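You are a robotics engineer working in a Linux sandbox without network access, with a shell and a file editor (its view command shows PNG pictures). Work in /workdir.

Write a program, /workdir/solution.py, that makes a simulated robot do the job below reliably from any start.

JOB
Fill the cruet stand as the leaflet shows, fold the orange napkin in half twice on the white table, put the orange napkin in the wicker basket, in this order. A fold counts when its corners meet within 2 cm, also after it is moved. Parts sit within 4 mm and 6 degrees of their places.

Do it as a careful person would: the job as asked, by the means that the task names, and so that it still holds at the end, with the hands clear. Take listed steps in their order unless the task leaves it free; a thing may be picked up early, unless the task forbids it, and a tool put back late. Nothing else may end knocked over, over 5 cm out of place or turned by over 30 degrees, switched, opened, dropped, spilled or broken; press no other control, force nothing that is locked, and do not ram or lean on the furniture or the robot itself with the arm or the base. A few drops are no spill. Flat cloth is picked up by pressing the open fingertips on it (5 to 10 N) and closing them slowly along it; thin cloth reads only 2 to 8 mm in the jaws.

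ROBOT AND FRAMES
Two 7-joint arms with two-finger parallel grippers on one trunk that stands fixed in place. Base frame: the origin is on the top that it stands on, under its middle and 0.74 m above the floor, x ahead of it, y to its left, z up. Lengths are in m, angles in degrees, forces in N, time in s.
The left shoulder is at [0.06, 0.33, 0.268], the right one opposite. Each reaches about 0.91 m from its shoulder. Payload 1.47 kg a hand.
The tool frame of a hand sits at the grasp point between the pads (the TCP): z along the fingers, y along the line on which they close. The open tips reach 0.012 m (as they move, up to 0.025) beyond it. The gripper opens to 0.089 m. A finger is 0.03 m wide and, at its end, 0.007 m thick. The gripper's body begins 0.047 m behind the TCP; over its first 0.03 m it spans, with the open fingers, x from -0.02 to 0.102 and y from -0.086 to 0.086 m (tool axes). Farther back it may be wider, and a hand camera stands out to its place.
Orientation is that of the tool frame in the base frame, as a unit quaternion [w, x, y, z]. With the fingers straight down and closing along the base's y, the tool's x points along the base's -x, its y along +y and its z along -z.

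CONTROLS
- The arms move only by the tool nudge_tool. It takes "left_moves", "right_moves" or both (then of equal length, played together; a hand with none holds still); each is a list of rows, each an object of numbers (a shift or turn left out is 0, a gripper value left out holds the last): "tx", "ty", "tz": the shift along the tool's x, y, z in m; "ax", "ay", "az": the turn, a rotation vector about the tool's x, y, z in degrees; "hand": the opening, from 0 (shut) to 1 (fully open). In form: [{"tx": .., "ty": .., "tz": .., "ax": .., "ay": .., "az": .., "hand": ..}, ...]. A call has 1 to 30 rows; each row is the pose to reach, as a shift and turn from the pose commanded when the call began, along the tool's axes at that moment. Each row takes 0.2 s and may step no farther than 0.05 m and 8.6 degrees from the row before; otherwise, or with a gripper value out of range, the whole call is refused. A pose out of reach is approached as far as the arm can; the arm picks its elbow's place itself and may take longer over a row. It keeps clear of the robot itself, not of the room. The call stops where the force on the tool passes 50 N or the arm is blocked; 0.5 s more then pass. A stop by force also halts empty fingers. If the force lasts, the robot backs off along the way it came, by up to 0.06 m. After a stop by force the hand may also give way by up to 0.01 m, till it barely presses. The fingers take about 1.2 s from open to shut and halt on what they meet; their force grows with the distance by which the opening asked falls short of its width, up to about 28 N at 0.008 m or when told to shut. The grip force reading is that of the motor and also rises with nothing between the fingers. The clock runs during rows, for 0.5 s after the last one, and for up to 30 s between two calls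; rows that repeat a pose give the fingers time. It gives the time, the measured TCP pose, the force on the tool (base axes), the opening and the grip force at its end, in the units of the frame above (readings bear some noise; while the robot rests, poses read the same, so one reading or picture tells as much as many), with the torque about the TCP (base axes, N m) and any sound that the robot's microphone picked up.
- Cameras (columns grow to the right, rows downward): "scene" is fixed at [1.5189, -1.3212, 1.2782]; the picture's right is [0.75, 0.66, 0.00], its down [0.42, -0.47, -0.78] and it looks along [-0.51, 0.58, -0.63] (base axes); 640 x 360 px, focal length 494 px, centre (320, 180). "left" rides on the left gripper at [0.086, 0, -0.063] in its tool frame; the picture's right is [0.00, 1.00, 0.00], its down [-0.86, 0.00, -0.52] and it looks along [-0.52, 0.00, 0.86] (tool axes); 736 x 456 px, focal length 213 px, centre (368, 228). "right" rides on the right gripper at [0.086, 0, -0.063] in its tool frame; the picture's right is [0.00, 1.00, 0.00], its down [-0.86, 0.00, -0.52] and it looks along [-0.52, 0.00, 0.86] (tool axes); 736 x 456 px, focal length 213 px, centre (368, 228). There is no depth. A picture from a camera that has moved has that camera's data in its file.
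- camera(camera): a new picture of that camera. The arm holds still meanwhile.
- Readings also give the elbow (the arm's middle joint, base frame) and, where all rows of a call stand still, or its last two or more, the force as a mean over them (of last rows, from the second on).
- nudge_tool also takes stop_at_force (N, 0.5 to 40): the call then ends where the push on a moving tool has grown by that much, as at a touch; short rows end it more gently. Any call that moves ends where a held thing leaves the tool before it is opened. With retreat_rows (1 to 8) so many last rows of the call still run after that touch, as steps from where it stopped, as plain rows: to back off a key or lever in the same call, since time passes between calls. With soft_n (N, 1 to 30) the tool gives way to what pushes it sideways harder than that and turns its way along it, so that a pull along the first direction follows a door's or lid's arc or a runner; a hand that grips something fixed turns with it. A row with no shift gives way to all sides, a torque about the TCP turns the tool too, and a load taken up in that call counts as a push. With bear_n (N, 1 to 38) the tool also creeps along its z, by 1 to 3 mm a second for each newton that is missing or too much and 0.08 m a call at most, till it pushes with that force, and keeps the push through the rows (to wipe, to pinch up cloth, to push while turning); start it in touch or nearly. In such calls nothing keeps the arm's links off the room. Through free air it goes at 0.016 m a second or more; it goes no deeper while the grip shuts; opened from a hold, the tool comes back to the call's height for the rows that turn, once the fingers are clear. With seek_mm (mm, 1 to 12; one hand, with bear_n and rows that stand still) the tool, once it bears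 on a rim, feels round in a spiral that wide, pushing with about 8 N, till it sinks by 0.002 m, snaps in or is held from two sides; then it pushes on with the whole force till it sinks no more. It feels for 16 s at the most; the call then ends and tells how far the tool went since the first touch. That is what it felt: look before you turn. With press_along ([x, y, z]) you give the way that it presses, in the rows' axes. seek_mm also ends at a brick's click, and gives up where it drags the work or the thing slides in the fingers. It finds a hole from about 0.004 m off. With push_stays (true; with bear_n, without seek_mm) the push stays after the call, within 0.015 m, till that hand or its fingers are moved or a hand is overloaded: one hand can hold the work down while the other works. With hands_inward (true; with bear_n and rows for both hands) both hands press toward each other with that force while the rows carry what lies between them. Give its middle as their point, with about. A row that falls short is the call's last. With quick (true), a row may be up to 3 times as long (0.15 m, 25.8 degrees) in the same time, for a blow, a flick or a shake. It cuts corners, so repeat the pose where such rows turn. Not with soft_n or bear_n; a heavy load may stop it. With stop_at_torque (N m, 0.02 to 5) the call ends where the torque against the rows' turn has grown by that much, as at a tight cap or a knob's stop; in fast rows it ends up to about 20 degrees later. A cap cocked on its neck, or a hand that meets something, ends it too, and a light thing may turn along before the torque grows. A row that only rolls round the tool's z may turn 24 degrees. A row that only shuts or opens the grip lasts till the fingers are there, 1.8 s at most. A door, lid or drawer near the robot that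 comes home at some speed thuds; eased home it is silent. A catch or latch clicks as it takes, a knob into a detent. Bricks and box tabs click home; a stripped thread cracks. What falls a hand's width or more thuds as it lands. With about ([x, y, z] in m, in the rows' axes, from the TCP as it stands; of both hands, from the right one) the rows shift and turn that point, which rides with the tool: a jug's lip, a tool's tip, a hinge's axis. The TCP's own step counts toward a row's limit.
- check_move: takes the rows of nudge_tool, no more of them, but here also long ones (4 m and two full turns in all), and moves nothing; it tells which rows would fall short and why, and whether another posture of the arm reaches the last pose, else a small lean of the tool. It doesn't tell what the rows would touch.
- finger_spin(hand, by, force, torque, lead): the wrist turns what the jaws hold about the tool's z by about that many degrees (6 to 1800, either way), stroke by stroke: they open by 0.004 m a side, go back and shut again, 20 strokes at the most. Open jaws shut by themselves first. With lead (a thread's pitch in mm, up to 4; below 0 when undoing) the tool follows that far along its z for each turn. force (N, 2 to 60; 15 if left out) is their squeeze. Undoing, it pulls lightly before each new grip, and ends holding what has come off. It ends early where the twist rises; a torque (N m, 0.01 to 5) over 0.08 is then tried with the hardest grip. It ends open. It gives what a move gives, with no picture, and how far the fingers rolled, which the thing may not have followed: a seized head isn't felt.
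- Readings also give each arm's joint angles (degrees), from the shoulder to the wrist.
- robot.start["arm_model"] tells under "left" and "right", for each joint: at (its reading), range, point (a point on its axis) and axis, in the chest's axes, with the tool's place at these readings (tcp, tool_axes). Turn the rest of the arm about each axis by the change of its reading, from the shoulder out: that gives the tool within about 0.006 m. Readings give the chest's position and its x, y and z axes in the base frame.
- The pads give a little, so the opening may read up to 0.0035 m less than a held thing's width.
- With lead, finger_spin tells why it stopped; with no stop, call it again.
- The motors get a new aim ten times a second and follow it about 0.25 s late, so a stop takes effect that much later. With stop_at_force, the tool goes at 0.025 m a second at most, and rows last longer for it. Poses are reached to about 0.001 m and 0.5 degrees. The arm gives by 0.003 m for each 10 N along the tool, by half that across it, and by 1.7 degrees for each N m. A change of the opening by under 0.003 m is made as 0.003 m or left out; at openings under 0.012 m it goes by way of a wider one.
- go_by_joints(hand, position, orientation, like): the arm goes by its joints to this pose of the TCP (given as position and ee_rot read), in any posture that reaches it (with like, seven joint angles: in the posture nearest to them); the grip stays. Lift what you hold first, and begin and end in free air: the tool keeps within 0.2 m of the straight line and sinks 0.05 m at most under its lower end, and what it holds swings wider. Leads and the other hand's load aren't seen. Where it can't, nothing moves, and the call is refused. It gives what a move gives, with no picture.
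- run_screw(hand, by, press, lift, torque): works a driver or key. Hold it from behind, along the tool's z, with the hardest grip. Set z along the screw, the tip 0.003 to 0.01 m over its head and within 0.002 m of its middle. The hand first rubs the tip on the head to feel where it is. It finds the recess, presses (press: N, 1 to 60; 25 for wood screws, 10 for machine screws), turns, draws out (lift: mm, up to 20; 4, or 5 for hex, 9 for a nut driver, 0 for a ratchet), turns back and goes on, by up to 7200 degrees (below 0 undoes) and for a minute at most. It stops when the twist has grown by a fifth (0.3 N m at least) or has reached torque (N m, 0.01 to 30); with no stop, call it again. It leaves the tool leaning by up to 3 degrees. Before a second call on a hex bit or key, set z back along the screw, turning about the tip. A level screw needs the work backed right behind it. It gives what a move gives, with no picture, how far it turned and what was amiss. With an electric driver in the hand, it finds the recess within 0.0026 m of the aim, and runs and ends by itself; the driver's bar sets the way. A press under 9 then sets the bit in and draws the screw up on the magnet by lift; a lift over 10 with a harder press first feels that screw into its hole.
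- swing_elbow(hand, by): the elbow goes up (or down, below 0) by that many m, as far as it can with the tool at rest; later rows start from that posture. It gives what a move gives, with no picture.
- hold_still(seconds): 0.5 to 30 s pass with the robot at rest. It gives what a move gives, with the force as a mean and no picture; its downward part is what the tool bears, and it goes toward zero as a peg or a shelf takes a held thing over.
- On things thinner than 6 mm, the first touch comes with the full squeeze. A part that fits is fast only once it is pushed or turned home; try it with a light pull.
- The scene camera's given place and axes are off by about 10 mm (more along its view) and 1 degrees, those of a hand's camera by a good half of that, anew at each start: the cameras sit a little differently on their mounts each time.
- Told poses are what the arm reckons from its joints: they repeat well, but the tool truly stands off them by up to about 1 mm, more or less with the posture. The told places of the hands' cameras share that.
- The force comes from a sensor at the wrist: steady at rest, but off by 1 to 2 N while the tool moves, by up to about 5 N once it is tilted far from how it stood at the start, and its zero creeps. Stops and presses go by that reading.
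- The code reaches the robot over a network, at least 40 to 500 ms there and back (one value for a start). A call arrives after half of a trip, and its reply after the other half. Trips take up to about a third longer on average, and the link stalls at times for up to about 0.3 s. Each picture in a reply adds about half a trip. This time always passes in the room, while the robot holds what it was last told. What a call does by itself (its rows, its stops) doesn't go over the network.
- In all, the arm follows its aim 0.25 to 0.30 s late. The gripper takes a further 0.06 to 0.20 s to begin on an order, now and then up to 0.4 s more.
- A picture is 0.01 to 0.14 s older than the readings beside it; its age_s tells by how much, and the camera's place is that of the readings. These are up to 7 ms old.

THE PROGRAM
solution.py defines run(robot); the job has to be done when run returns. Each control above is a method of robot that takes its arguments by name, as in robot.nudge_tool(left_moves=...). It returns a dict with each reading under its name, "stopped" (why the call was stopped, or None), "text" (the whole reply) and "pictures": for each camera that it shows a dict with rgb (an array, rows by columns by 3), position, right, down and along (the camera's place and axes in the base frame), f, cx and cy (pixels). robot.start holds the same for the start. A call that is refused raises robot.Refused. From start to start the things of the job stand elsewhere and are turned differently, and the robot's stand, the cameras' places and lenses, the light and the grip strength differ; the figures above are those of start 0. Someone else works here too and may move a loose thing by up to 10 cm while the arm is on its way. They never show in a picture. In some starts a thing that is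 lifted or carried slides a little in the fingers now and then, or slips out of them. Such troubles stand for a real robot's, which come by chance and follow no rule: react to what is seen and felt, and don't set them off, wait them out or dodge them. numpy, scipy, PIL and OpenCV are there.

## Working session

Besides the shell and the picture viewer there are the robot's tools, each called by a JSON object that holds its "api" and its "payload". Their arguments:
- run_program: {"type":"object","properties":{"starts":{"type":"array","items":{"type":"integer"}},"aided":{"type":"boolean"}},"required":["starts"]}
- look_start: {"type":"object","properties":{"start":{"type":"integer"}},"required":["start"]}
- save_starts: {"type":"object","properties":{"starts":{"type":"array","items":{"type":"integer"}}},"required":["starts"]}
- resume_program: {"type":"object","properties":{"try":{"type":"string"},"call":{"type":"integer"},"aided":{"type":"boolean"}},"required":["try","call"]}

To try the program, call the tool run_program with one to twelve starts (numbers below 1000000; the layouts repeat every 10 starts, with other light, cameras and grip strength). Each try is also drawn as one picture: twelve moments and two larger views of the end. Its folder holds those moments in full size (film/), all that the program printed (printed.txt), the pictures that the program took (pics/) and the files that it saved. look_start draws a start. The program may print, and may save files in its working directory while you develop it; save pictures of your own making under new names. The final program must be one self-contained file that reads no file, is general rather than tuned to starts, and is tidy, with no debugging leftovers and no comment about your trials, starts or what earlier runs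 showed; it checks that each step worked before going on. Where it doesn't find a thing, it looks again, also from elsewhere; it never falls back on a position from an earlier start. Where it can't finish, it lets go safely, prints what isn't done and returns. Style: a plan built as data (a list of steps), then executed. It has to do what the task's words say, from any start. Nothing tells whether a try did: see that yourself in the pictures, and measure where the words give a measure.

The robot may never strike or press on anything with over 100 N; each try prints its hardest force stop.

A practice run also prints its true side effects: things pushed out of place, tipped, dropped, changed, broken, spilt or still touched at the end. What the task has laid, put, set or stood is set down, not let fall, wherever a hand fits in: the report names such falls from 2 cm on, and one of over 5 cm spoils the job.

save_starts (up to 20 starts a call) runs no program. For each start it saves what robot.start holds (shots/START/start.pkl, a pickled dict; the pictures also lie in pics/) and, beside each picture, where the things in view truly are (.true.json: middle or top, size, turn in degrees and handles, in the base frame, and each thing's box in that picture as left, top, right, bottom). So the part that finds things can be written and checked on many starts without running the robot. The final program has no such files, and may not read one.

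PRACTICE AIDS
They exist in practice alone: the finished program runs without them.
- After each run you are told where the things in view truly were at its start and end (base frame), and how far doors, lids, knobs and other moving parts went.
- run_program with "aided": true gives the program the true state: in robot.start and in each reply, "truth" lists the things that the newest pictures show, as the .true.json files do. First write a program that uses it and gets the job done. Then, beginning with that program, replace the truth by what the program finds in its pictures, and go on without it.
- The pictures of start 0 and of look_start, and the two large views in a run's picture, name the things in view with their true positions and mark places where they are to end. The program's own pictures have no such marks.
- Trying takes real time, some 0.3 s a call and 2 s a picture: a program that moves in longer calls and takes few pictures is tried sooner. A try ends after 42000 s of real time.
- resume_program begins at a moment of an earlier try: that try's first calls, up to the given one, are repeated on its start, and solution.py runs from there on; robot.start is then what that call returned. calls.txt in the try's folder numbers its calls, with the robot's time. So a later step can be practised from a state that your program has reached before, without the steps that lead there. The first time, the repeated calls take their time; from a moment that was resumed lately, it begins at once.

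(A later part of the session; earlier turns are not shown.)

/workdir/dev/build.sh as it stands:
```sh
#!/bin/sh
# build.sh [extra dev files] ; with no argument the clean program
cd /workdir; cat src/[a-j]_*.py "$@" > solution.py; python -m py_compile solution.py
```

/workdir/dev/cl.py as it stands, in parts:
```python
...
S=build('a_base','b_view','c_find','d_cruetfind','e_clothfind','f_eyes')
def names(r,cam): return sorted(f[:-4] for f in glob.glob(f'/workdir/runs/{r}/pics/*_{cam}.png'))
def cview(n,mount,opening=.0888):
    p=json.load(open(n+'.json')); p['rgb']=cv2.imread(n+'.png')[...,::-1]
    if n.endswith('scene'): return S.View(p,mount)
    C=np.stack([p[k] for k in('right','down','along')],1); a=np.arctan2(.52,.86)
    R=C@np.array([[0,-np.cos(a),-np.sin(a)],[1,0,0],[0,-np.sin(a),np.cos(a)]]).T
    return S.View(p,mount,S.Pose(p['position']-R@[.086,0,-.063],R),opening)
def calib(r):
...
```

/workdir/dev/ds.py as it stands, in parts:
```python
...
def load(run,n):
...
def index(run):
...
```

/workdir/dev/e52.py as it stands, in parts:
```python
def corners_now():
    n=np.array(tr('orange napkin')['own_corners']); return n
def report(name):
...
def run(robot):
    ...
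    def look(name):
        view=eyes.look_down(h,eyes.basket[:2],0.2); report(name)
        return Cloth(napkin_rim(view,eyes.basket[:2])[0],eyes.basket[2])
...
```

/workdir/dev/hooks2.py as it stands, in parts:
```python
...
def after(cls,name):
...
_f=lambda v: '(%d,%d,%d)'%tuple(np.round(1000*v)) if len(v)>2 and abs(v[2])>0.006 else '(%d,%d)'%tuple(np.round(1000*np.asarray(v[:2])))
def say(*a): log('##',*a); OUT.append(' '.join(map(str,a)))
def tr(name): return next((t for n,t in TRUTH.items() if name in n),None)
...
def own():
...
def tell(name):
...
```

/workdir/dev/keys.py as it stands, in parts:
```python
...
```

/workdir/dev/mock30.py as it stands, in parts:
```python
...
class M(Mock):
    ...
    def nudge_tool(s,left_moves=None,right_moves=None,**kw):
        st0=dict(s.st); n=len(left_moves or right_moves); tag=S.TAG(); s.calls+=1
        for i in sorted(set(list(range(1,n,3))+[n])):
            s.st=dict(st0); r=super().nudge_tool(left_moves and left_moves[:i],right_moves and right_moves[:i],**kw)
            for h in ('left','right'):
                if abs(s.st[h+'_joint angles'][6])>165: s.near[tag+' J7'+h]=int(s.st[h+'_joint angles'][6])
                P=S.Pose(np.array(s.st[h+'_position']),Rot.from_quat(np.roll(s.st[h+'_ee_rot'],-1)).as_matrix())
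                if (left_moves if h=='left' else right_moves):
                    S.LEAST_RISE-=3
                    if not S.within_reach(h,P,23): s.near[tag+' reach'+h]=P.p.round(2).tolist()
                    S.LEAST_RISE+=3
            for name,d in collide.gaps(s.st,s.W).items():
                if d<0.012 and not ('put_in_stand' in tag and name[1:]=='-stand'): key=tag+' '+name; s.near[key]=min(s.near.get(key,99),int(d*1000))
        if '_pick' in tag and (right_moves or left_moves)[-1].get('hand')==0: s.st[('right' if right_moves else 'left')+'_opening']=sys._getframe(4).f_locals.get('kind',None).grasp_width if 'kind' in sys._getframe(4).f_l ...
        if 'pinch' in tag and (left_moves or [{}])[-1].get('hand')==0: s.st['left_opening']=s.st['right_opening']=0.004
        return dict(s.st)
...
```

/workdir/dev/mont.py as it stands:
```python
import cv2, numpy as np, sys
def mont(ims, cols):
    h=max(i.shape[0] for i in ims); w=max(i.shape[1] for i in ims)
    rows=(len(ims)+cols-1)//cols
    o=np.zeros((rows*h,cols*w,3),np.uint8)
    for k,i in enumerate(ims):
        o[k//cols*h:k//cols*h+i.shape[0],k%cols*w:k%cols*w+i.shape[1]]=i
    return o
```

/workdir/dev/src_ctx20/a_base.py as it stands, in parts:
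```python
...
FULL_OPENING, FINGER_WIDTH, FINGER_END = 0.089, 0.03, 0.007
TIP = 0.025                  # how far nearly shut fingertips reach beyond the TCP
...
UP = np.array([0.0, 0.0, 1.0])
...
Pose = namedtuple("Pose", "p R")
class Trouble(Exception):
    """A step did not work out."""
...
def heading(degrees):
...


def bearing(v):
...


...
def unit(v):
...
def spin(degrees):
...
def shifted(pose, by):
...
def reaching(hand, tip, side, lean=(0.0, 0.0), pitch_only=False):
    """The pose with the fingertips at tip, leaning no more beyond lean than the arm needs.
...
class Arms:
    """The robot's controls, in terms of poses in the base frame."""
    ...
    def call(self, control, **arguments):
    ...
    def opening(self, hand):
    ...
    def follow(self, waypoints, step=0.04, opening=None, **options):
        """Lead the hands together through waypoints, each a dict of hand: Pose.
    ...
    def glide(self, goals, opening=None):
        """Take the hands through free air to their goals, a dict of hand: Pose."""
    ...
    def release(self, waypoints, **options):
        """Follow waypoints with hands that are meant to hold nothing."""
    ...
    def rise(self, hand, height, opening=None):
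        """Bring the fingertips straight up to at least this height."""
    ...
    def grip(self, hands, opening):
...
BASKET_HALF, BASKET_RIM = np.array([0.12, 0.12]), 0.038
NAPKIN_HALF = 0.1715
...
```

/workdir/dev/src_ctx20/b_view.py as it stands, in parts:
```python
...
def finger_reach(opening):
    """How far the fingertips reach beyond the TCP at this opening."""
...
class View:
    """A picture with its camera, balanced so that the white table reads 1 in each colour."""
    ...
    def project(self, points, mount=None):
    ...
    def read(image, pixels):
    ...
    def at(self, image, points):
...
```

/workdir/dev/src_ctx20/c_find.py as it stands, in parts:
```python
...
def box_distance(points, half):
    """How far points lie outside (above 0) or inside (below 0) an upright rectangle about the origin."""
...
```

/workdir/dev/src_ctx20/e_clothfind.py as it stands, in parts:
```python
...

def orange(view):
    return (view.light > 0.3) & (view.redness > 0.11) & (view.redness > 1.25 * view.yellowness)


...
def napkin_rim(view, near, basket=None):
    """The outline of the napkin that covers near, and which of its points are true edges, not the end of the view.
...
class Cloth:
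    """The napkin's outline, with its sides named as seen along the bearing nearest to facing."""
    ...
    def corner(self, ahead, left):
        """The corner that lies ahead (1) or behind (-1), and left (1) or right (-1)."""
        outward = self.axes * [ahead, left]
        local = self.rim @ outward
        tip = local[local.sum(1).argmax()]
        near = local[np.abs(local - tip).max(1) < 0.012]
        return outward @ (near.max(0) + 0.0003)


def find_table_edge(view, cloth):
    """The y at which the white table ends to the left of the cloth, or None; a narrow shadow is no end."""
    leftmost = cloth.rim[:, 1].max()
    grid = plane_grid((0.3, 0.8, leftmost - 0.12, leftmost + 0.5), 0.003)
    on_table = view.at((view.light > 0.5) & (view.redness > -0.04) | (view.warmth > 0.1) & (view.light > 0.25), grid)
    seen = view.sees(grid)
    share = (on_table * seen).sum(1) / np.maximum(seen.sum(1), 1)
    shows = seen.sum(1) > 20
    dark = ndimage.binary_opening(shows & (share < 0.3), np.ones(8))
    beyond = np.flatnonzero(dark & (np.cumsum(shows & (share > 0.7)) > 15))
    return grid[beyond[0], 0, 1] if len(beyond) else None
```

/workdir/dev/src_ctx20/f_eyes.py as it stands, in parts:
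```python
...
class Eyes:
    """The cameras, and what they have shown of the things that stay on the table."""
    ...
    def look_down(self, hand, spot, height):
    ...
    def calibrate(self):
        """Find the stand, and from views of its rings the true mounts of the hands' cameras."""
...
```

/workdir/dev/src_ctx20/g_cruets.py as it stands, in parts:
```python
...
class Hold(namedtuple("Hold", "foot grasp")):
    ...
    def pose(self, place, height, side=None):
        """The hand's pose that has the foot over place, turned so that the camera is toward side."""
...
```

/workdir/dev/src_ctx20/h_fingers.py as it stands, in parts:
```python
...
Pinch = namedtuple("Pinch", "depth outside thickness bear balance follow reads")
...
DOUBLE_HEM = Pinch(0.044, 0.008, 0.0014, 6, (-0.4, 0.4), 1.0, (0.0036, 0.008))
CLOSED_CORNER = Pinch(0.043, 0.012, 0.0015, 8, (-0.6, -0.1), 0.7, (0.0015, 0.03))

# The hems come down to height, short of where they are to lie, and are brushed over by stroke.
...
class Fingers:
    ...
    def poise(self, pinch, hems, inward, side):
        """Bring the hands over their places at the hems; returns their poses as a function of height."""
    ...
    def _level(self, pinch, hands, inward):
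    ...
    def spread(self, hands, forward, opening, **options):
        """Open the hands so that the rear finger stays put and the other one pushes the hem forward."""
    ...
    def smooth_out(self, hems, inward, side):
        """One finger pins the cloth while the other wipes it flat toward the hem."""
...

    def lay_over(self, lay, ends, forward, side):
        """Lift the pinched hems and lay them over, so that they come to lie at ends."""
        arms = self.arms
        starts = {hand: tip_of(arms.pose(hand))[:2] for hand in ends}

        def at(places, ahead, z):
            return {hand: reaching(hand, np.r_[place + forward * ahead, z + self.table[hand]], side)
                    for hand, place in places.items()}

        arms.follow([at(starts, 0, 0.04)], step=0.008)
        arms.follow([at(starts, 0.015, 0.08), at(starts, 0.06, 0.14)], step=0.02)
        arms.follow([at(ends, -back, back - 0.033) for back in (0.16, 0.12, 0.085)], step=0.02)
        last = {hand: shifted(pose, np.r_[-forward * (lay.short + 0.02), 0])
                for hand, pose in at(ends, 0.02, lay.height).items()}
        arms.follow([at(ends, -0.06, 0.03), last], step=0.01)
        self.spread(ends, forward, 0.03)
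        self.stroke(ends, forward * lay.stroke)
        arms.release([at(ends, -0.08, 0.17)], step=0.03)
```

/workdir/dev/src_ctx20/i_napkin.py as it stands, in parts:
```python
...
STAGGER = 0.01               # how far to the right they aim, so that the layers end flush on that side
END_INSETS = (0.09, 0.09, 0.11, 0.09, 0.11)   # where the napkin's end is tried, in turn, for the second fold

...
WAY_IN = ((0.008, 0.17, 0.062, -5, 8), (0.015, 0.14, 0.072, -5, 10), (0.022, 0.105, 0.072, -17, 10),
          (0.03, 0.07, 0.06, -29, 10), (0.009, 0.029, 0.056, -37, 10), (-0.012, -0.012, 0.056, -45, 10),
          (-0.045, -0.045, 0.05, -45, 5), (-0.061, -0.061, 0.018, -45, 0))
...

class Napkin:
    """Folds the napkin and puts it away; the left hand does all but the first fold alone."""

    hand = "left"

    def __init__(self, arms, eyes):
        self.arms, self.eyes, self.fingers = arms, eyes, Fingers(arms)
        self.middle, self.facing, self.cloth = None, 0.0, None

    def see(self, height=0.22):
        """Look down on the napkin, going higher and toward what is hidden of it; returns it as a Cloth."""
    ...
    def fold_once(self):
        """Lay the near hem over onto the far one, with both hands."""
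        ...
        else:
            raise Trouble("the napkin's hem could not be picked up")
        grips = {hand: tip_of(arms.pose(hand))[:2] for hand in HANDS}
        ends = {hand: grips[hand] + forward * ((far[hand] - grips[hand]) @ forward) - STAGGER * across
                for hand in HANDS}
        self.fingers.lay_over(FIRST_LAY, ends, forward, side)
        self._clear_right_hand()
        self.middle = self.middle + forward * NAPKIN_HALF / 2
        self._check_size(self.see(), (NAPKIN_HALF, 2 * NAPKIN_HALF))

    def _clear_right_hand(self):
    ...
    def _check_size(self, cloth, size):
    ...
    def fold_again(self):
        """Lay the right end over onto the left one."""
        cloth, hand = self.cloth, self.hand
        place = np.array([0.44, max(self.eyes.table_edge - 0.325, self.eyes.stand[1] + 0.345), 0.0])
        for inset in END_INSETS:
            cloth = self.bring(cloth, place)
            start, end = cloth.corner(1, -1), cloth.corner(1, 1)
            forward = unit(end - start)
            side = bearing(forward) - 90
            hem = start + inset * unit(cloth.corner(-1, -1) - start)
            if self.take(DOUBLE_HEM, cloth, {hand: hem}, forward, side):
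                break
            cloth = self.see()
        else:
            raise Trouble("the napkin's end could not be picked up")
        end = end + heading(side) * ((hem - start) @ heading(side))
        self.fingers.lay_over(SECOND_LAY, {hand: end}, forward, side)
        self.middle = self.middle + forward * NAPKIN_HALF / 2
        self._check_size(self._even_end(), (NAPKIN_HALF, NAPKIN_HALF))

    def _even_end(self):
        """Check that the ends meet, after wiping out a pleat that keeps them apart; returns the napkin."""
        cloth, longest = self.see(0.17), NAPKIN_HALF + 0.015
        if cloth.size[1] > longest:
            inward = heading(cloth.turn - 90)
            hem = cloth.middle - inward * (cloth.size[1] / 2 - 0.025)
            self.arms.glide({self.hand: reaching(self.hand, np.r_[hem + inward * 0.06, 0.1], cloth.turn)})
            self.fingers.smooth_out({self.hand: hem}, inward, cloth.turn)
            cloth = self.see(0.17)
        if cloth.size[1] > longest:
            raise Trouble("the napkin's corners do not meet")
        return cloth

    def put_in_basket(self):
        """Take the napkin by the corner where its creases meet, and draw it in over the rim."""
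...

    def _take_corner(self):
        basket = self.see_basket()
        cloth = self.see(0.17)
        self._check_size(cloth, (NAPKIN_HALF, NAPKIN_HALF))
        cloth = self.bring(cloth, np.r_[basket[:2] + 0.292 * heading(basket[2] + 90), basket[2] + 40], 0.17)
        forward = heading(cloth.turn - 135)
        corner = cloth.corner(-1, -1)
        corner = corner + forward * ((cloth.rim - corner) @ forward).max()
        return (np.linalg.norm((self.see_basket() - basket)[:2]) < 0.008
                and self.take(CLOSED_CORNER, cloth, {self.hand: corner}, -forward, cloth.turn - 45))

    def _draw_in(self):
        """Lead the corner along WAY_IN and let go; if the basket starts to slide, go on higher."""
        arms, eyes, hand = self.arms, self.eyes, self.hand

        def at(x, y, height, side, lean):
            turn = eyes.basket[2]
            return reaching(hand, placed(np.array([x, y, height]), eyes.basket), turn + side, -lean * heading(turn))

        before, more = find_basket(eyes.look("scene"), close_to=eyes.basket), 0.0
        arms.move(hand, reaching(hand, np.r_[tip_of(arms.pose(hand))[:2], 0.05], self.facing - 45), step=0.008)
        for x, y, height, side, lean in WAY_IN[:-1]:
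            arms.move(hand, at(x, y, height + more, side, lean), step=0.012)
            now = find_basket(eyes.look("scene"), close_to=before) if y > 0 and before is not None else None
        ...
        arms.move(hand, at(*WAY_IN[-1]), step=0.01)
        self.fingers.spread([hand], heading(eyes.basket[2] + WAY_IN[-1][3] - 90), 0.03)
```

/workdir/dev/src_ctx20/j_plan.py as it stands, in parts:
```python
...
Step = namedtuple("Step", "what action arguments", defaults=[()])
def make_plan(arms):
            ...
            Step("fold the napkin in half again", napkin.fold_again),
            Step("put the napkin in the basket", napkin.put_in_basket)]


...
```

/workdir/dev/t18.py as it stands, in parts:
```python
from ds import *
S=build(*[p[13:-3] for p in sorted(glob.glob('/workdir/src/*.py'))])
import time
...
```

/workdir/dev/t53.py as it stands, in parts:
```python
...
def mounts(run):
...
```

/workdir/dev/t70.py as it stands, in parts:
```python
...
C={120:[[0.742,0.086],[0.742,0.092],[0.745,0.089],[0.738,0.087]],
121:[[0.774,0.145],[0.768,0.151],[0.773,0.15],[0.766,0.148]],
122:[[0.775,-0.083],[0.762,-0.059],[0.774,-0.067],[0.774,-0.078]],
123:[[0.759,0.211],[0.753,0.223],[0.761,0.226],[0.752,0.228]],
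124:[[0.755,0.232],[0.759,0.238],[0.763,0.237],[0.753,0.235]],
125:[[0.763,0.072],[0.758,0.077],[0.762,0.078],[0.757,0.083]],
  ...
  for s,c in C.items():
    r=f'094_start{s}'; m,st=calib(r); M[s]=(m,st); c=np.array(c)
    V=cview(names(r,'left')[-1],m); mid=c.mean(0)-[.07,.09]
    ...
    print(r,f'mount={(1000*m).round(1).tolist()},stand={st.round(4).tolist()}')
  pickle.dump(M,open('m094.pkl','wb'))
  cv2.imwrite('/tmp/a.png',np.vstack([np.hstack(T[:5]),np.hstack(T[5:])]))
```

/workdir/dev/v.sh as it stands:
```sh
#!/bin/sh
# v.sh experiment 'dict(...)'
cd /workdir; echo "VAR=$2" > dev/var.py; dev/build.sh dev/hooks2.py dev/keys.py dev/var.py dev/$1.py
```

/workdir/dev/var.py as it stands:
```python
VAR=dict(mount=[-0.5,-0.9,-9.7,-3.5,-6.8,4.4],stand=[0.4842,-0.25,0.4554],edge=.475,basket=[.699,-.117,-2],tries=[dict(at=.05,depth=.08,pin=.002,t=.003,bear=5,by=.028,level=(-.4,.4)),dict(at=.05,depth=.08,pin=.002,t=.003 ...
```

```bash
cd /workdir && python - <<'E'
import glob
f=glob.glob('src/e_*.py')[0]; s=open(f).read()
old='''        return outward @ (near.max(0) + 0.0003)
'''
new=old+'''
    def notch(self, ahead, left):
        """How far the outline is cut back at that corner, as it is where the layers' corners lie apart."""
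        local = self.rim @ (self.axes * [ahead, left])
        near = local[np.abs(local - local[local.sum(1).argmax()]).max(1) < 0.03]
        return np.linalg.norm(near - near.max(0), axis=1).min()
'''
assert old in s; open(f,'w').write(s.replace(old,new))
f=[g for g in glob.glob('src/*.py') if 'class Napkin' in open(g).read()][0]; s=open(f).read()
old='''        self._check_size(self.see(), (NAPKIN_HALF, 2 * NAPKIN_HALF))
'''
new='''        cloth = self.see()
        if cloth.notch(1, 1) > 0.01:
            self._wipe_left(cloth, cloth.corner(1, 1) - cloth.axes @ [0.03, 0.035])
            cloth = self.see()
        self._check_size(cloth, (NAPKIN_HALF, 2 * NAPKIN_HALF))

    def _wipe_left(self, cloth, over):
        """Wipe the top of the napkin toward its left end, to take out a pleat that keeps its corners apart."""
        inward = heading(cloth.turn - 90)
        self.arms.glide({self.hand: reaching(self.hand, np.r_[over + inward * 0.06, 0.1], cloth.turn)})
        self.fingers.smooth_out({self.hand: over}, inward, cloth.turn)
'''
assert old in s; s=s.replace(old,new)
old=s[s.index("            inward = heading(cloth.turn - 90)\n            hem = cloth.middle"):s.index("            cloth = self.see(0.17)\n        if cloth.size[1] > longest:\n            raise")]
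s=s.replace(old,"            self._wipe_left(cloth, cloth.middle + cloth.axes[:, 1] * (cloth.size[1] / 2 - 0.025))\n")
s=s.replace('"""Check that the ends meet, after wiping out a pleat that keeps them apart; returns the napkin."""','"""Check that the ends meet, after a wipe if need be; returns the napkin."""')
open(f,'w').write(s)
E
cat > dev/e53.py <<'E'

def run(robot):
    arms=Arms(robot); eyes=Eyes(arms); eyes.mounts['left'][:]=np.array(VAR['mount'])/1000; eyes.table_edge=VAR['edge']; eyes.stand=np.array(VAR['stand'])
    N=Napkin(arms,eyes); eyes.look('left'); eyes.look('scene'); IX.extend([3,2,0,1]); eyes.basket=np.array(VAR['basket'])
    N.middle=np.array(tr('orange napkin')['centre'][:2]); N.facing=-20
    def f1():
        N.cloth=N.see(); n=own(); say('F1 R',_f((n[0]-n[2])@spin(N.cloth.turn)),'L',_f((n[1]-n[3])@spin(N.cloth.turn)),'notch',round(1000*N.cloth.notch(1,1)),'|')
    try:
        f1()
        for w in VAR['wipes']:
            c=N.cloth; N._wipe_left(c,c.corner(1,1)-c.axes@w); f1()
        for s in VAR['steps']: getattr(N,s)()
    except Trouble as e: say(e)
    except Exception: print(traceback.format_exc()[-900:])
    print(*OUT)
E
dev/v.sh e53 "$(cat dev/b122),wipes=[[.03,.035]],steps=['fold_again','put_in_basket'])"
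```

```text
(no output)
```

{"api": "resume_program", "payload": {"try": "094_start122", "call": 219, "aided": true}}

```text
start 122: the program ran to its end; ended at 628 s after 97 calls; force stops 0; side effects: none; picture: runs/097_start122/film.png
truly, at the start (base frame, m): cruet stand middle [0.485, -0.249, 0.082], turned 91.0 degrees; table oil bottle middle [0.639, -0.441, 0.068], turned 93.0 degrees; green sauce bottle middle [0.729, -0.436, 0.068], turned 93.0 degrees; table vinegar bottle middle [0.549, -0.446, 0.068], turned 93.0 degrees; table salt shaker middle [0.608, -0.518, 0.037], turned 93.0 degrees; table pepper shaker middle [0.748, -0.51, 0.037], turned 93.0 degrees; table paprika shaker middle [0.538, -0.521, 0.037], turned 93.0 degrees; toothpick holder middle [0.678, -0.514, 0.037], turned 93.0 degrees; orange napkin middle [0.619, 0.246, 0.0], its own corners [[0.805, 0.078, 0.001], [0.784, 0.421, 0.001], [0.442, 0.407, 0.001], [0.463, 0.064, 0.001]], 100% lying open; white table top [0.39, -0.125, 0.0], turned 90.0 degrees; wicker basket inside top [0.699, -0.117, 0.004], turned 88.0 degrees; cruet leaflet middle [0.239, -0.46, 0.133], turned 93.0 degrees; wicker basket middle [0.699, -0.117, 0.019], turned 88.0 degrees
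truly, at the end (base frame, m): cruet stand middle [0.485, -0.249, 0.082], turned 91.0 degrees; table oil bottle middle [0.462, -0.322, 0.078], turned 103.0 degrees; green sauce bottle middle [0.461, -0.25, 0.078], turned 102.0 degrees; table vinegar bottle middle [0.46, -0.177, 0.078], turned 106.0 degrees; table salt shaker middle [0.527, -0.334, 0.047], turned 112.0 degrees; table pepper shaker middle [0.527, -0.278, 0.047], turned 108.0 degrees; table paprika shaker middle [0.526, -0.221, 0.047], turned 116.0 degrees; toothpick holder middle [0.527, -0.165, 0.047], turned 110.0 degrees; orange napkin middle [0.687, -0.124, 0.008], its own corners [[0.764, -0.04, 0.007], [0.757, -0.041, 0.005], [0.764, -0.041, 0.005], [0.763, -0.034, 0.006]], 27% lying open; white table top [0.39, -0.125, 0.0], turned 90.0 degrees; wicker basket inside top [0.699, -0.117, 0.004], turned 88.0 degrees; wicker basket middle [0.699, -0.117, 0.019], turned 88.0 degrees; brown cruet tray middle [0.641, -0.474, 0.006], turned 93.0 degrees; cruet leaflet middle [0.239, -0.46, 0.133], turned 92.0 degrees
truly, parts that move: burger press plunger slides from 0 (shut) to 85 (open) mm: -0 at the start, -0 to -0 on the way, -0 at the end; salad spinner basket turns from 0 (shut) to 360 (open) degrees: -0 at the start, -0 to -0 on the way, -0 at the end; salad spinner lid turns from 0 (shut) to 105 (open) degrees: -0 at the start, -0 to -0 on the way, -0 at the end; salad spinner crank turns from 0 (shut) to 360 (open) degrees: -0 at the start, -0 to -0 on the way, -0 at the end
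F1 R (-2,4) L (17,-16) notch 15 | F1 R (-1,3) L (12,-5) notch 6 | o 4.8  F2 (1,6) (3,-4) (-7,2) MAX 11 z 33 | o 3.2  BASKET (-1,6) (0,-1) (-7,-1) MAX 9 z 29 |
```

```bash
cd /workdir; cd dev; grep -n "def mounts\|def tr\|def load\|def view" t53.py ds.py | head; cat > t74.py <<'E'
from cl import *
import pickle,glob,os
from t70 import C
D=[]
M=pickle.load(open('m094.pkl','rb'))
for s,c in C.items():
    r=f'094_start{s}'; D.append((r,cview(names(r,'left')[-1],M[s][0]),np.array(c)))
for r in sorted(glob.glob('/workdir/runs/08[79]_*')+glob.glob('/workdir/runs/09[15-7]_*')):
    for f in sorted(glob.glob(r+'/v*.pkl')+glob.glob(r+'/*/v*.pkl'))[-(12 if '095' in r or '096' in r else 2):]:
        d=pickle.load(open(f,'rb'))
        if d['cam']!='left' or not (d['tag'].endswith('put_in_basket/look_down') or d['tag'].endswith('look_down') and ('095' in r or '096' in r)): continue
        t=next((t for t in d['truth'] if 'napkin' in t['name']),None)
        p=dict(d['pic']); p['rgb']=cv2.imdecode(p.pop('png'),1)
        if p['rgb'][...,2].mean()>p['rgb'][...,0].mean(): pass
        Cx=np.stack([p[k] for k in('right','down','along')],1); a=np.arctan2(.52,.86)
        R=Cx@np.array([[0,-np.cos(a),-np.sin(a)],[1,0,0],[0,-np.sin(a),np.cos(a)]]).T
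        D.append((os.path.basename(r),S.View(p,d['mount'],S.Pose(p['position']-R@[.086,0,-.063],R),d['st']['left_opening']),np.array(t['own_corners'])[:,:2]))
out=[]
for r,V,c in D:
    rim,_=S.napkin_rim(V,c.mean(0)-[.07,.09])
    if rim is None: print(r,'none'); continue
    cl=S.Cloth(rim,0); k=cl.corner(1,1)
    g=k+np.stack(np.meshgrid(np.arange(-.13,.02,.001),np.arange(-.13,.02,.001)),-1)@cl.axes.T
    g=np.dstack([g,np.full(g.shape[:2],.008)])
    out.append((r,V.at(V.light,g),V.read(V.tone,V.project(g)),(c-k)@cl.axes,(rim-k)@cl.axes))
pickle.dump(out,open('d74.pkl','wb')); print(len(out))
T=[]
for r,l,t,c,rim in out:
    im=cv2.resize(np.clip(t*220,0,255).astype(np.uint8)[...,::-1].copy(),None,fx=1.2,fy=1.2)
    for j,p in enumerate(c): cv2.circle(im,tuple(int(v) for v in (p+.13)*1200),2,[(0,0,255),(255,0,0),(0,255,0),(255,0,255)][j],-1)
    cv2.putText(im,r[1:3]+'/'+r[9:],(3,14),0,.5,(0,255,255),1); T.append(im)
T+=[T[0]*0]*(-len(T)%10)
cv2.imwrite('/tmp/a.png',np.vstack([np.hstack(T[i:i+10]) for i in range(0,len(T),10)]))
E
python t74.py
```

```text
t53.py:3:def mounts(run):
t53.py:8:def tr(T,name): return next((t for n,t in T.items() if name in n),None)
ds.py:6:def load(run,n):
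ds.py:18:def view(S,v,mount):
ds.py:24:def truth(s):
45
```

View /tmp/a.png

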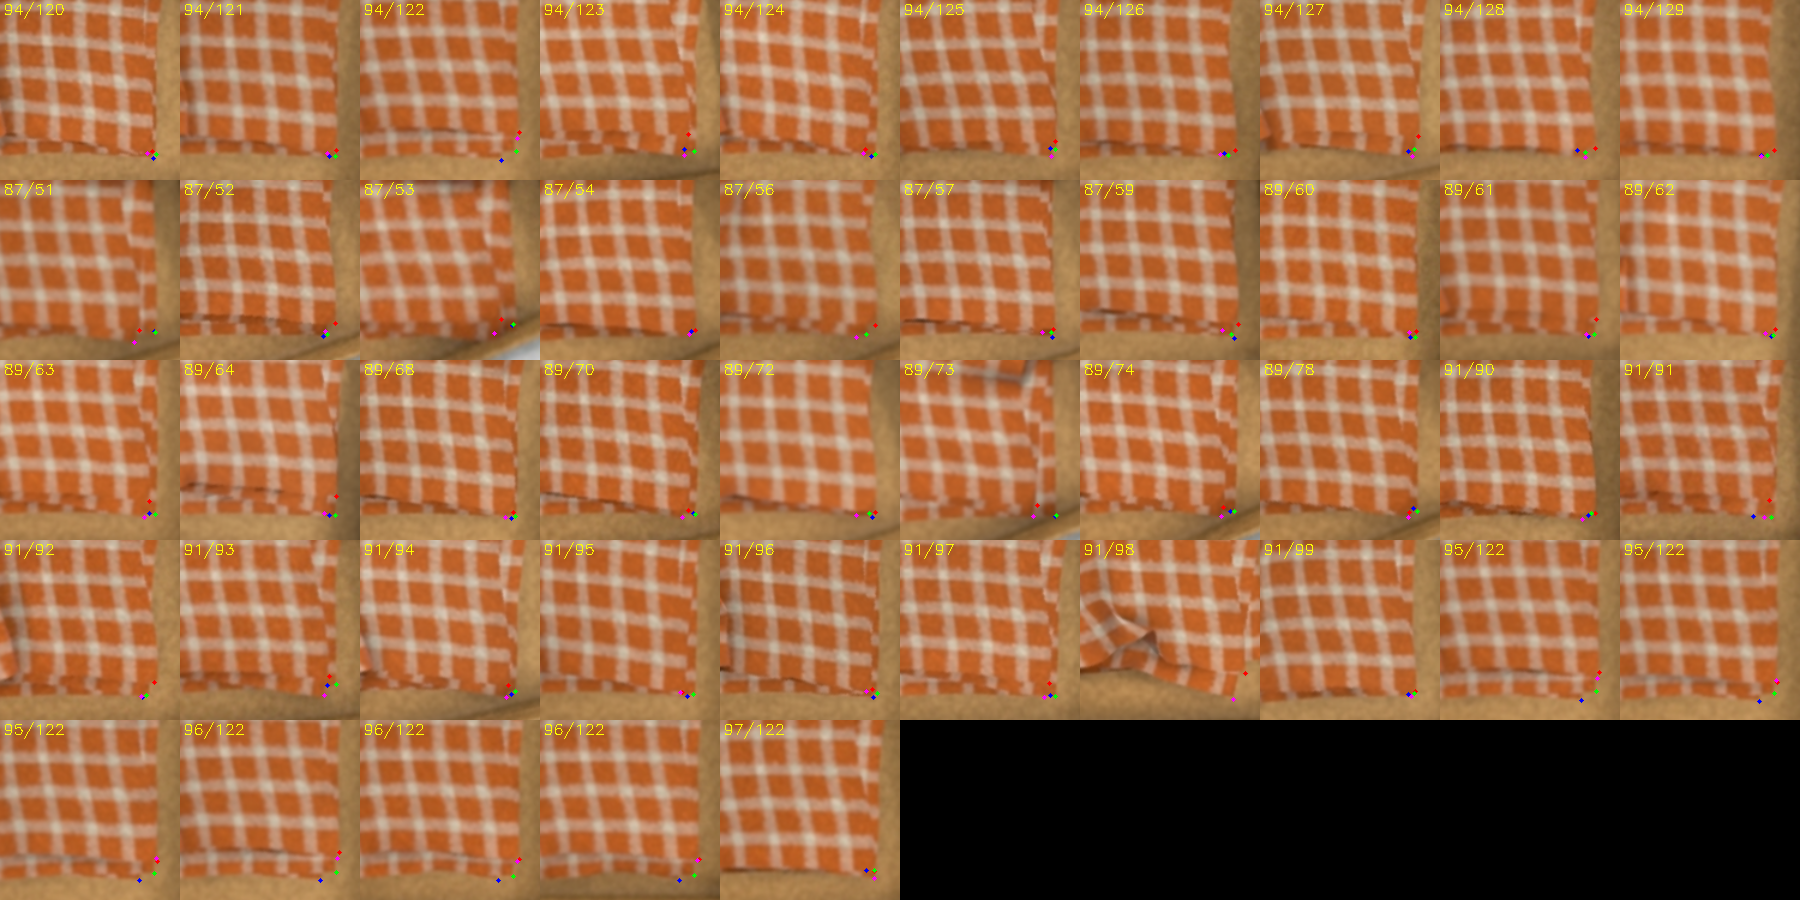

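```bash
cd /workdir/dev && cat > t75.py <<'E'
import pickle,numpy as np
D=pickle.load(open('d74.pkl','rb')); ax=np.arange(-.13,.02,.001)
for P,lo,xr in [(.0315,.035,(-.045,-.012)),(.0325,.035,(-.045,-.012)),(.0325,.035,(-.06,-.015)),(.0325,.03,(-.045,-.012))]:
  R=[]
  for r,l,t,c,rim in D:
    if r=='091_start98': continue
    sel=(rim[:,0]>-.03)&(rim[:,1]>-.03); hem=rim[sel,1].max()
    d=hem-ax; rows=(d>=lo)&(d<lo+2*P); pr=l[rows][:,(ax>xr[0])&(ax<xr[1])].mean(1)
    z=(pr-pr.mean())@np.exp(2j*np.pi*d[rows]/P)
    lag=c[:,1].max()-c[0,1]; R.append((np.angle(z)/2/np.pi*P,lag,abs(z)/len(pr),max(np.linalg.norm(a-b) for a in c for b in c)))
  R=np.array(R); off=np.angle(np.exp(2j*np.pi*(R[:,0]-R[:,1])/P).mean())/2/np.pi*P
  est=(R[:,0]-off+.005)%P-.005; e=est-R[:,1]
  print(P,lo,xr,'first stripe',round(off%P,4),'sd %.1f max %.1f'%(1000*e.std(),1000*abs(e).max()),'amp',R[:,2].min().round(3))
  if P==.0325 and lo==.035 and xr[0]==-.045: keep=sorted(zip((1000*est).round().astype(int).tolist(),(1000*R[:,1]).round().astype(int).tolist(),(1000*R[:,3]).round().astype(int).tolist()))
print(keep)
E
python t75.py; tail -5 ../runs/094_start123/calls.txt; tail -1 ../runs/094_start127/calls.txt; tail -1 ../runs/093_start115/calls.txt; python cl.py 093_start115
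```

```text
0.0315 0.035 (-0.045, -0.012) first stripe 0.0239 sd 1.3 max 3.4 amp 0.025
0.0325 0.035 (-0.045, -0.012) first stripe 0.0228 sd 1.3 max 3.9 amp 0.022
0.0325 0.035 (-0.06, -0.015) first stripe 0.0236 sd 1.5 max 4.6 amp 0.036
0.0325 0.03 (-0.045, -0.012) first stripe 0.0235 sd 1.3 max 4.4 amp 0.023
[(2, 3, 6), (2, 4, 6), (2, 4, 9), (2, 6, 9), (3, 5, 13), (4, 4, 14), (4, 5, 12), (5, 3, 11), (5, 4, 16), (5, 5, 9), (5, 7, 15), (6, 5, 9), (6, 6, 7), (6, 6, 10), (6, 7, 10), (7, 5, 7), (7, 6, 9), (7, 6, 11), (7, 7, 9), (8, 8, 12), (9, 9, 20), (10, 11, 19), (10, 12, 13), (11, 10, 10), (11, 10, 14), (11, 10, 18), (12, 12, 13), (12, 12, 16), (13, 11, 14), (14, 13, 14), (15, 14, 19), (15, 16, 22), (15, 16, 22), (16, 12, 17), (16, 15, 16), (16, 16, 17), (16, 18, 25), (17, 17, 24), (18, 16, 17), (18, 17, 18), (18, 18, 18), (22, 23, 27), (23, 23, 27), (23, 23, 27)]
277 489.2 s nudge_tool
278 491.5 s nudge_tool
279 491.7 s camera
280 494.2 s nudge_tool
281 494.4 s camera
291 533.4 s camera
275 512.5 s camera
093_start115 mount=[1.1, -2.1, 9.1, -5.7, 7.5, 0.0],stand=[0.4849, -0.0947, -0.1036]
```

```bash
cd /workdir && cat dev/e51.py | cut -c1-200; grep -n "BASKET_HALF\b.*=\|BASKET_RIM.*=\|NAPKIN_HALF.*=" src/a_*.py src/b_*.py src/c_*.py; ls src; python - <<'E'
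import glob
f=glob.glob('src/e_*.py')[0]; s=open(f).read()
old='''def find_table_edge('''
new='''def top_layer_lag(view, cloth):
    """How far the folded napkin's top layer ends short of its left hem, going by where its stripes run."""
    local = cloth.rim @ cloth.axes
    corner = cloth.corner(1, 1) @ cloth.axes
    hem = local[local[:, 0] > corner[0] - 0.03, 1].max()
    depths = np.arange(0.035, 0.035 + 2 * STRIPES, 0.001)
    points = [[(corner[0] - aside, hem - depth, 0.008) for aside in np.arange(0.012, 0.045, 0.001)] for depth in depths]
    light = view.at(view.light, np.array(points) @ spin(cloth.turn).T).mean(1)
    wave = (light - light.mean()) @ np.exp(2j * np.pi * (depths - FIRST_STRIPE) / STRIPES)
    return (np.angle(wave) / (2 * np.pi) * STRIPES + 0.005) % STRIPES - 0.005


def find_table_edge('''
assert old in s; s=s.replace(old,new)
old='''def orange(view):'''
new='''STRIPES, FIRST_STRIPE = 0.0315, 0.024   # the spacing of its stripes, and how far the first runs from the hem


def orange(view):'''
s=s.replace(old,new); open(f,'w').write(s)

f=[g for g in glob.glob('src/*.py') if 'class Napkin' in open(g).read()][0]; s=open(f).read()
old='''CLOSED_CORNER = Pinch(0.043, 0.012, 0.0015, 8, (-0.6, -0.1), 0.7, (0.0015, 0.03))
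'''
new=old+'''TOP_LAYER = Pinch(0.065, -0.004, 0.002, 4, (-0.4, 0.4), 1.0, None)
'''
assert old in s; s=s.replace(old,new)
old='''    def lay_over(self'''
new='''    def draw_top_layer(self, hand, hem, inward, side, by):
        """One finger pins the lower layers at their hem while the other draws the top layer toward it."""
        arms, pinch = self.arms, TOP_LAYER
        at = self.poise(pinch, {hand: hem}, inward, side)
        arms.grip([hand], pinch.depth + pinch.outside)
        arms.follow([at(0.016 + finger_reach(arms.opening(hand)) - TIP)], step=0.012)
        self._level(pinch, [hand], inward)
        start, sense = arms.opening(hand), np.sign(arms.pose(hand).R[:2, 1] @ inward)
        rows = [{"ty": sense * (opening - start) / 2, "tz": finger_reach(start) - finger_reach(opening),
                 "hand": opening / FULL_OPENING} for opening in np.linspace(start, start - by, 6)[1:]]
        arms.call("nudge_tool", **{hand + "_moves": rows + rows[-1:] * 3}, bear_n=pinch.bear)
        arms.release([{hand: shifted(arms.pose(hand), UP * 0.03)}], step=0.008)
        arms.rise(hand, 0.1)

    def lay_over(self'''
assert old in s; s=s.replace(old,new)
old='''    def _take_corner(self):'''
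new='''    def square_up(self):
        """Check that the corners still meet, and draw the top layer back out if it has slipped."""
        basket = self.eyes.basket
        for attempt in range(3):
            view = self.eyes.look_down(self.hand, basket[:2], 0.2)
            rim, _ = napkin_rim(view, basket[:2])
            if rim is None:
                raise Trouble("the napkin does not show in the basket")
            cloth = Cloth(rim, basket[2])
            lag, corner = top_layer_lag(view, cloth), cloth.corner(1, 1)
            along = unit(cloth.corner(-1, 1) - corner)
            hem = corner + 0.04 * along
            room = -box_distance((hem - basket[:2])[None] @ spin(basket[2])[:2, :2], BASKET_HALF)[0]
            if lag < LAG_LEFT_ALONE or room < 0.03 or attempt == 2:
                break
            self.fingers.draw_top_layer(self.hand, hem, heading(bearing(along) + 90), bearing(along) + 180,
                                        min(lag + 0.002, 0.018))
        if lag > CORNERS_MEET:
            raise Trouble("the napkin's corners do not meet")

    def _take_corner(self):'''
assert old in s; s=s.replace(old,new)
old='''END_INSETS ='''
new='''CORNERS_MEET, LAG_LEFT_ALONE = 0.02, 0.011
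END_INSETS ='''
s=s.replace(old,new,1); open(f,'w').write(s)
f=glob.glob('src/j_*.py')[0]; s=open(f).read()
old='''napkin.put_in_basket)]'''
new='''napkin.put_in_basket),
            Step("leave the napkin's corners together", napkin.square_up)]'''
assert old in s; open(f,'w').write(s.replace(old,new))
E
cat >> dev/hooks2.py <<'E'
_lag=top_layer_lag
def top_layer_lag(v,c):
    r=_lag(v,c); say('lag %.0f'%(1000*r)); 
    if NDRAW[0]: tell('DRAWN')
    return r
NDRAW=[0]
@after(Fingers,'draw_top_layer')
def _(s,r,*a): NDRAW[0]+=1
@after(Napkin,'_wipe_left')
def _(s,r,*a): say('WIPE')
E
cat > dev/e54.py <<'E'

LAG_LEFT_ALONE=VAR['lag']
def run(robot):
    arms=Arms(robot); eyes=Eyes(arms); N=Napkin(arms,eyes)
    try:
        eyes.calibrate(); N.fold_once(); N.fold_again(); N.put_in_basket(); N.square_up()
    except Trouble as e: say(e)
    except Exception: print(traceback.format_exc()[-900:])
    print(*OUT)
E
dev/v.sh e54 "dict(lag=.005)"; sed -n 1,60p dev/mock30.py | cut -c1-200 | grep -n "napkin_rim\|find_table\|S\.[a-z_]*=" | head
```

```text
import os,re
Cruets.survey=lambda s:None; Cruets.put_in_stand=lambda s,c:None
_m=re.search(r'start(\d+)',os.getcwd()); START=int(_m.group(1)) if _m else 0
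_run2=run
def run(robot):
    k=START if _m else int(robot.start['left_position'][0]*1e4)
    exec(VAR[k//10%len(VAR)],globals()); _run2(robot)
src/a_base.py:297:BASKET_HALF, BASKET_RIM = np.array([0.12, 0.12]), 0.038
src/a_base.py:298:NAPKIN_HALF = 0.1715
a_base.py
b_view.py
c_find.py
d_cruetfind.py
e_clothfind.py
f_eyes.py
g_cruets.py
h_fingers.py
i_napkin.py
j_plan.py
30:    S.View=lambda *a: S.namedtuple('V','hide_cruet')(lambda *a:0); S.spot_stand=S.fit_stand=S.fit_mount=lambda *a: st; S.fit_lines=lambda *a,**k:(st,1); S.find_basket=lambda v,filled=0,close_to=None: 
31:    S.find_cruet=lambda v,c,centre,reach,floor:(np.r_[centre[:2] if reach<.2 else next(t for n,t in T.items() if c.name in n)['centre'][:2],floor],.3)
32:    S.spot_napkin=lambda v:N['p'][:2]; S.find_table_edge=lambda v,c:T['white table']['top'][1]+.595
35:    S.Cruets._hide_known=lambda *a,**k:0; S.bare_spot=lambda v,near,e:near
36:    S.napkin_rim=rim; S.Napkin._hem_close_up=lambda s,h,c,hem,i:hemTraceback (most recent call last):
  File "<stdin>", line 30, in <module>
AssertionError
```

```bash
cd /workdir && python - <<'E'
import glob
f='src/h_fingers.py'; s=open(f).read()
old='''CLOSED_CORNER = Pinch(0.043, 0.012, 0.0015, 8, (-0.6, -0.1), 0.7, (0.0015, 0.03))
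'''
new=old+'''TOP_LAYER = Pinch(0.065, -0.004, 0.002, 4, (-0.4, 0.4), 1.0, None)
'''
assert old in s; s=s.replace(old,new)
old='''    def lay_over(self'''
new='''    def draw_top_layer(self, hand, hem, side, by):
        """One finger pins the lower layers at their left hem while the other draws the top layer toward it."""
        arms, pinch, inward = self.arms, TOP_LAYER, heading(side - 90)
        at = self.poise(pinch, {hand: hem}, inward, side)
        arms.grip([hand], pinch.depth + pinch.outside)
        arms.follow([at(0.016 + finger_reach(arms.opening(hand)) - TIP)], step=0.012)
        self._level(pinch, [hand], inward)
        start, sense = arms.opening(hand), np.sign(arms.pose(hand).R[:2, 1] @ inward)
        rows = [{"ty": sense * (opening - start) / 2, "tz": finger_reach(start) - finger_reach(opening),
                 "hand": opening / FULL_OPENING} for opening in np.linspace(start, start - by, 6)[1:]]
        arms.call("nudge_tool", **{hand + "_moves": rows + rows[-1:] * 3}, bear_n=pinch.bear)
        arms.release([{hand: shifted(arms.pose(hand), UP * 0.03)}], step=0.008)
        arms.rise(hand, 0.1)

    def lay_over(self'''
assert old in s; s=s.replace(old,new); open(f,'w').write(s)
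f='src/i_napkin.py'; s=open(f).read()
old='''        self.fingers.spread([hand], heading(eyes.basket[2] + WAY_IN[-1][3] - 90), 0.03)
'''
new=old+'''
    def square_up(self):
        """Check that the corners still meet, and draw the top layer back out if it has slipped."""
        basket = self.eyes.basket
        for attempt in range(3):
            view = self.eyes.look_down(self.hand, basket[:2], 0.2)
            rim, _ = napkin_rim(view, basket[:2])
            if rim is None:
                raise Trouble("the napkin does not show in the basket")
            cloth = Cloth(rim, basket[2])
            lag, corner = top_layer_lag(view, cloth), cloth.corner(1, 1)
            side = bearing(corner - cloth.corner(-1, 1))
            hem = corner - 0.04 * heading(side)
            room = -box_distance((hem - basket[:2])[None] @ spin(basket[2])[:2, :2], BASKET_HALF)[0]
            if lag < LAG_LEFT_ALONE or room < 0.03 or attempt == 2:
                break
            self.fingers.draw_top_layer(self.hand, hem, side, min(lag + 0.002, 0.018))
        if lag > CORNERS_MEET:
            raise Trouble("the napkin's top layer has slipped")
'''
assert old in s; s=s.replace(old,new)
old='''END_INSETS ='''
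new='''CORNERS_MEET, LAG_LEFT_ALONE = 0.02, 0.011
END_INSETS ='''
s=s.replace(old,new,1); open(f,'w').write(s)
f='src/j_plan.py'; s=open(f).read()
old='''napkin.put_in_basket)]'''
new='''napkin.put_in_basket),
            Step("leave the napkin's corners together", napkin.square_up)]'''
assert old in s; open(f,'w').write(s.replace(old,new))
E
grep -n "def box_distance" -A5 src/*.py | cut -c1-150; grep -c "STRIPES, FIRST" src/e_clothfind.py; grep -c "^_lag=" dev/hooks2.py
cat >> dev/mock30.py <<'E'
E
sed -i 's/S.spot_napkin=lambda v:N\[.p.\]\[:2\];/S.top_layer_lag=lambda v,c,L=[.005,.015]: L.pop() if L else .005; &/' dev/mock30.py; dev/build.sh dev/hooks2.py; cd dev; for k in 2 3; do timeout 250 python mock30.py $k 2>&1 | tail -3 | cut -c1-400; done; cd ..; dev/v.sh e54 "dict(lag=.005)"
```

```text
src/c_find.py:5:def box_distance(points, half):
src/c_find.py-6-    """How far points lie outside (above 0) or inside (below 0) an upright rectangle about the origin."""
src/c_find.py-7-    beyond = np.abs(points[..., :2]) - half
src/c_find.py-8-    return np.linalg.norm(np.maximum(beyond, 0), axis=-1) + np.minimum(beyond.max(-1), 0)
src/c_find.py-9-
src/c_find.py-10-
1
1
2 207 60 384 5s OK o 4.0 4.0  o 4.0  o 4.0 {'slides': [[0.408, 0.14, -25.853], [0.44, 0.145, 0.0], [0.709, 0.175, 38.0]], 'put_in_basket/_draw_in/spread/nudge_tool l-basket': 9}
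3 207 60 390 5s OK o 4.0 4.0  o 4.0  o 4.0 {'calibrate/nudge_tool J7left': -172, 'calibrate/park/glide/nudge_tool J7left': -166, 'slides': [[0.395, 0.403, -15.376], [0.44, 0.445, -0.0], [0.695, 0.418, 43.0]], 'fold_once/lay/lay_over/stroke/nudge_tool r-basket': 9}
```

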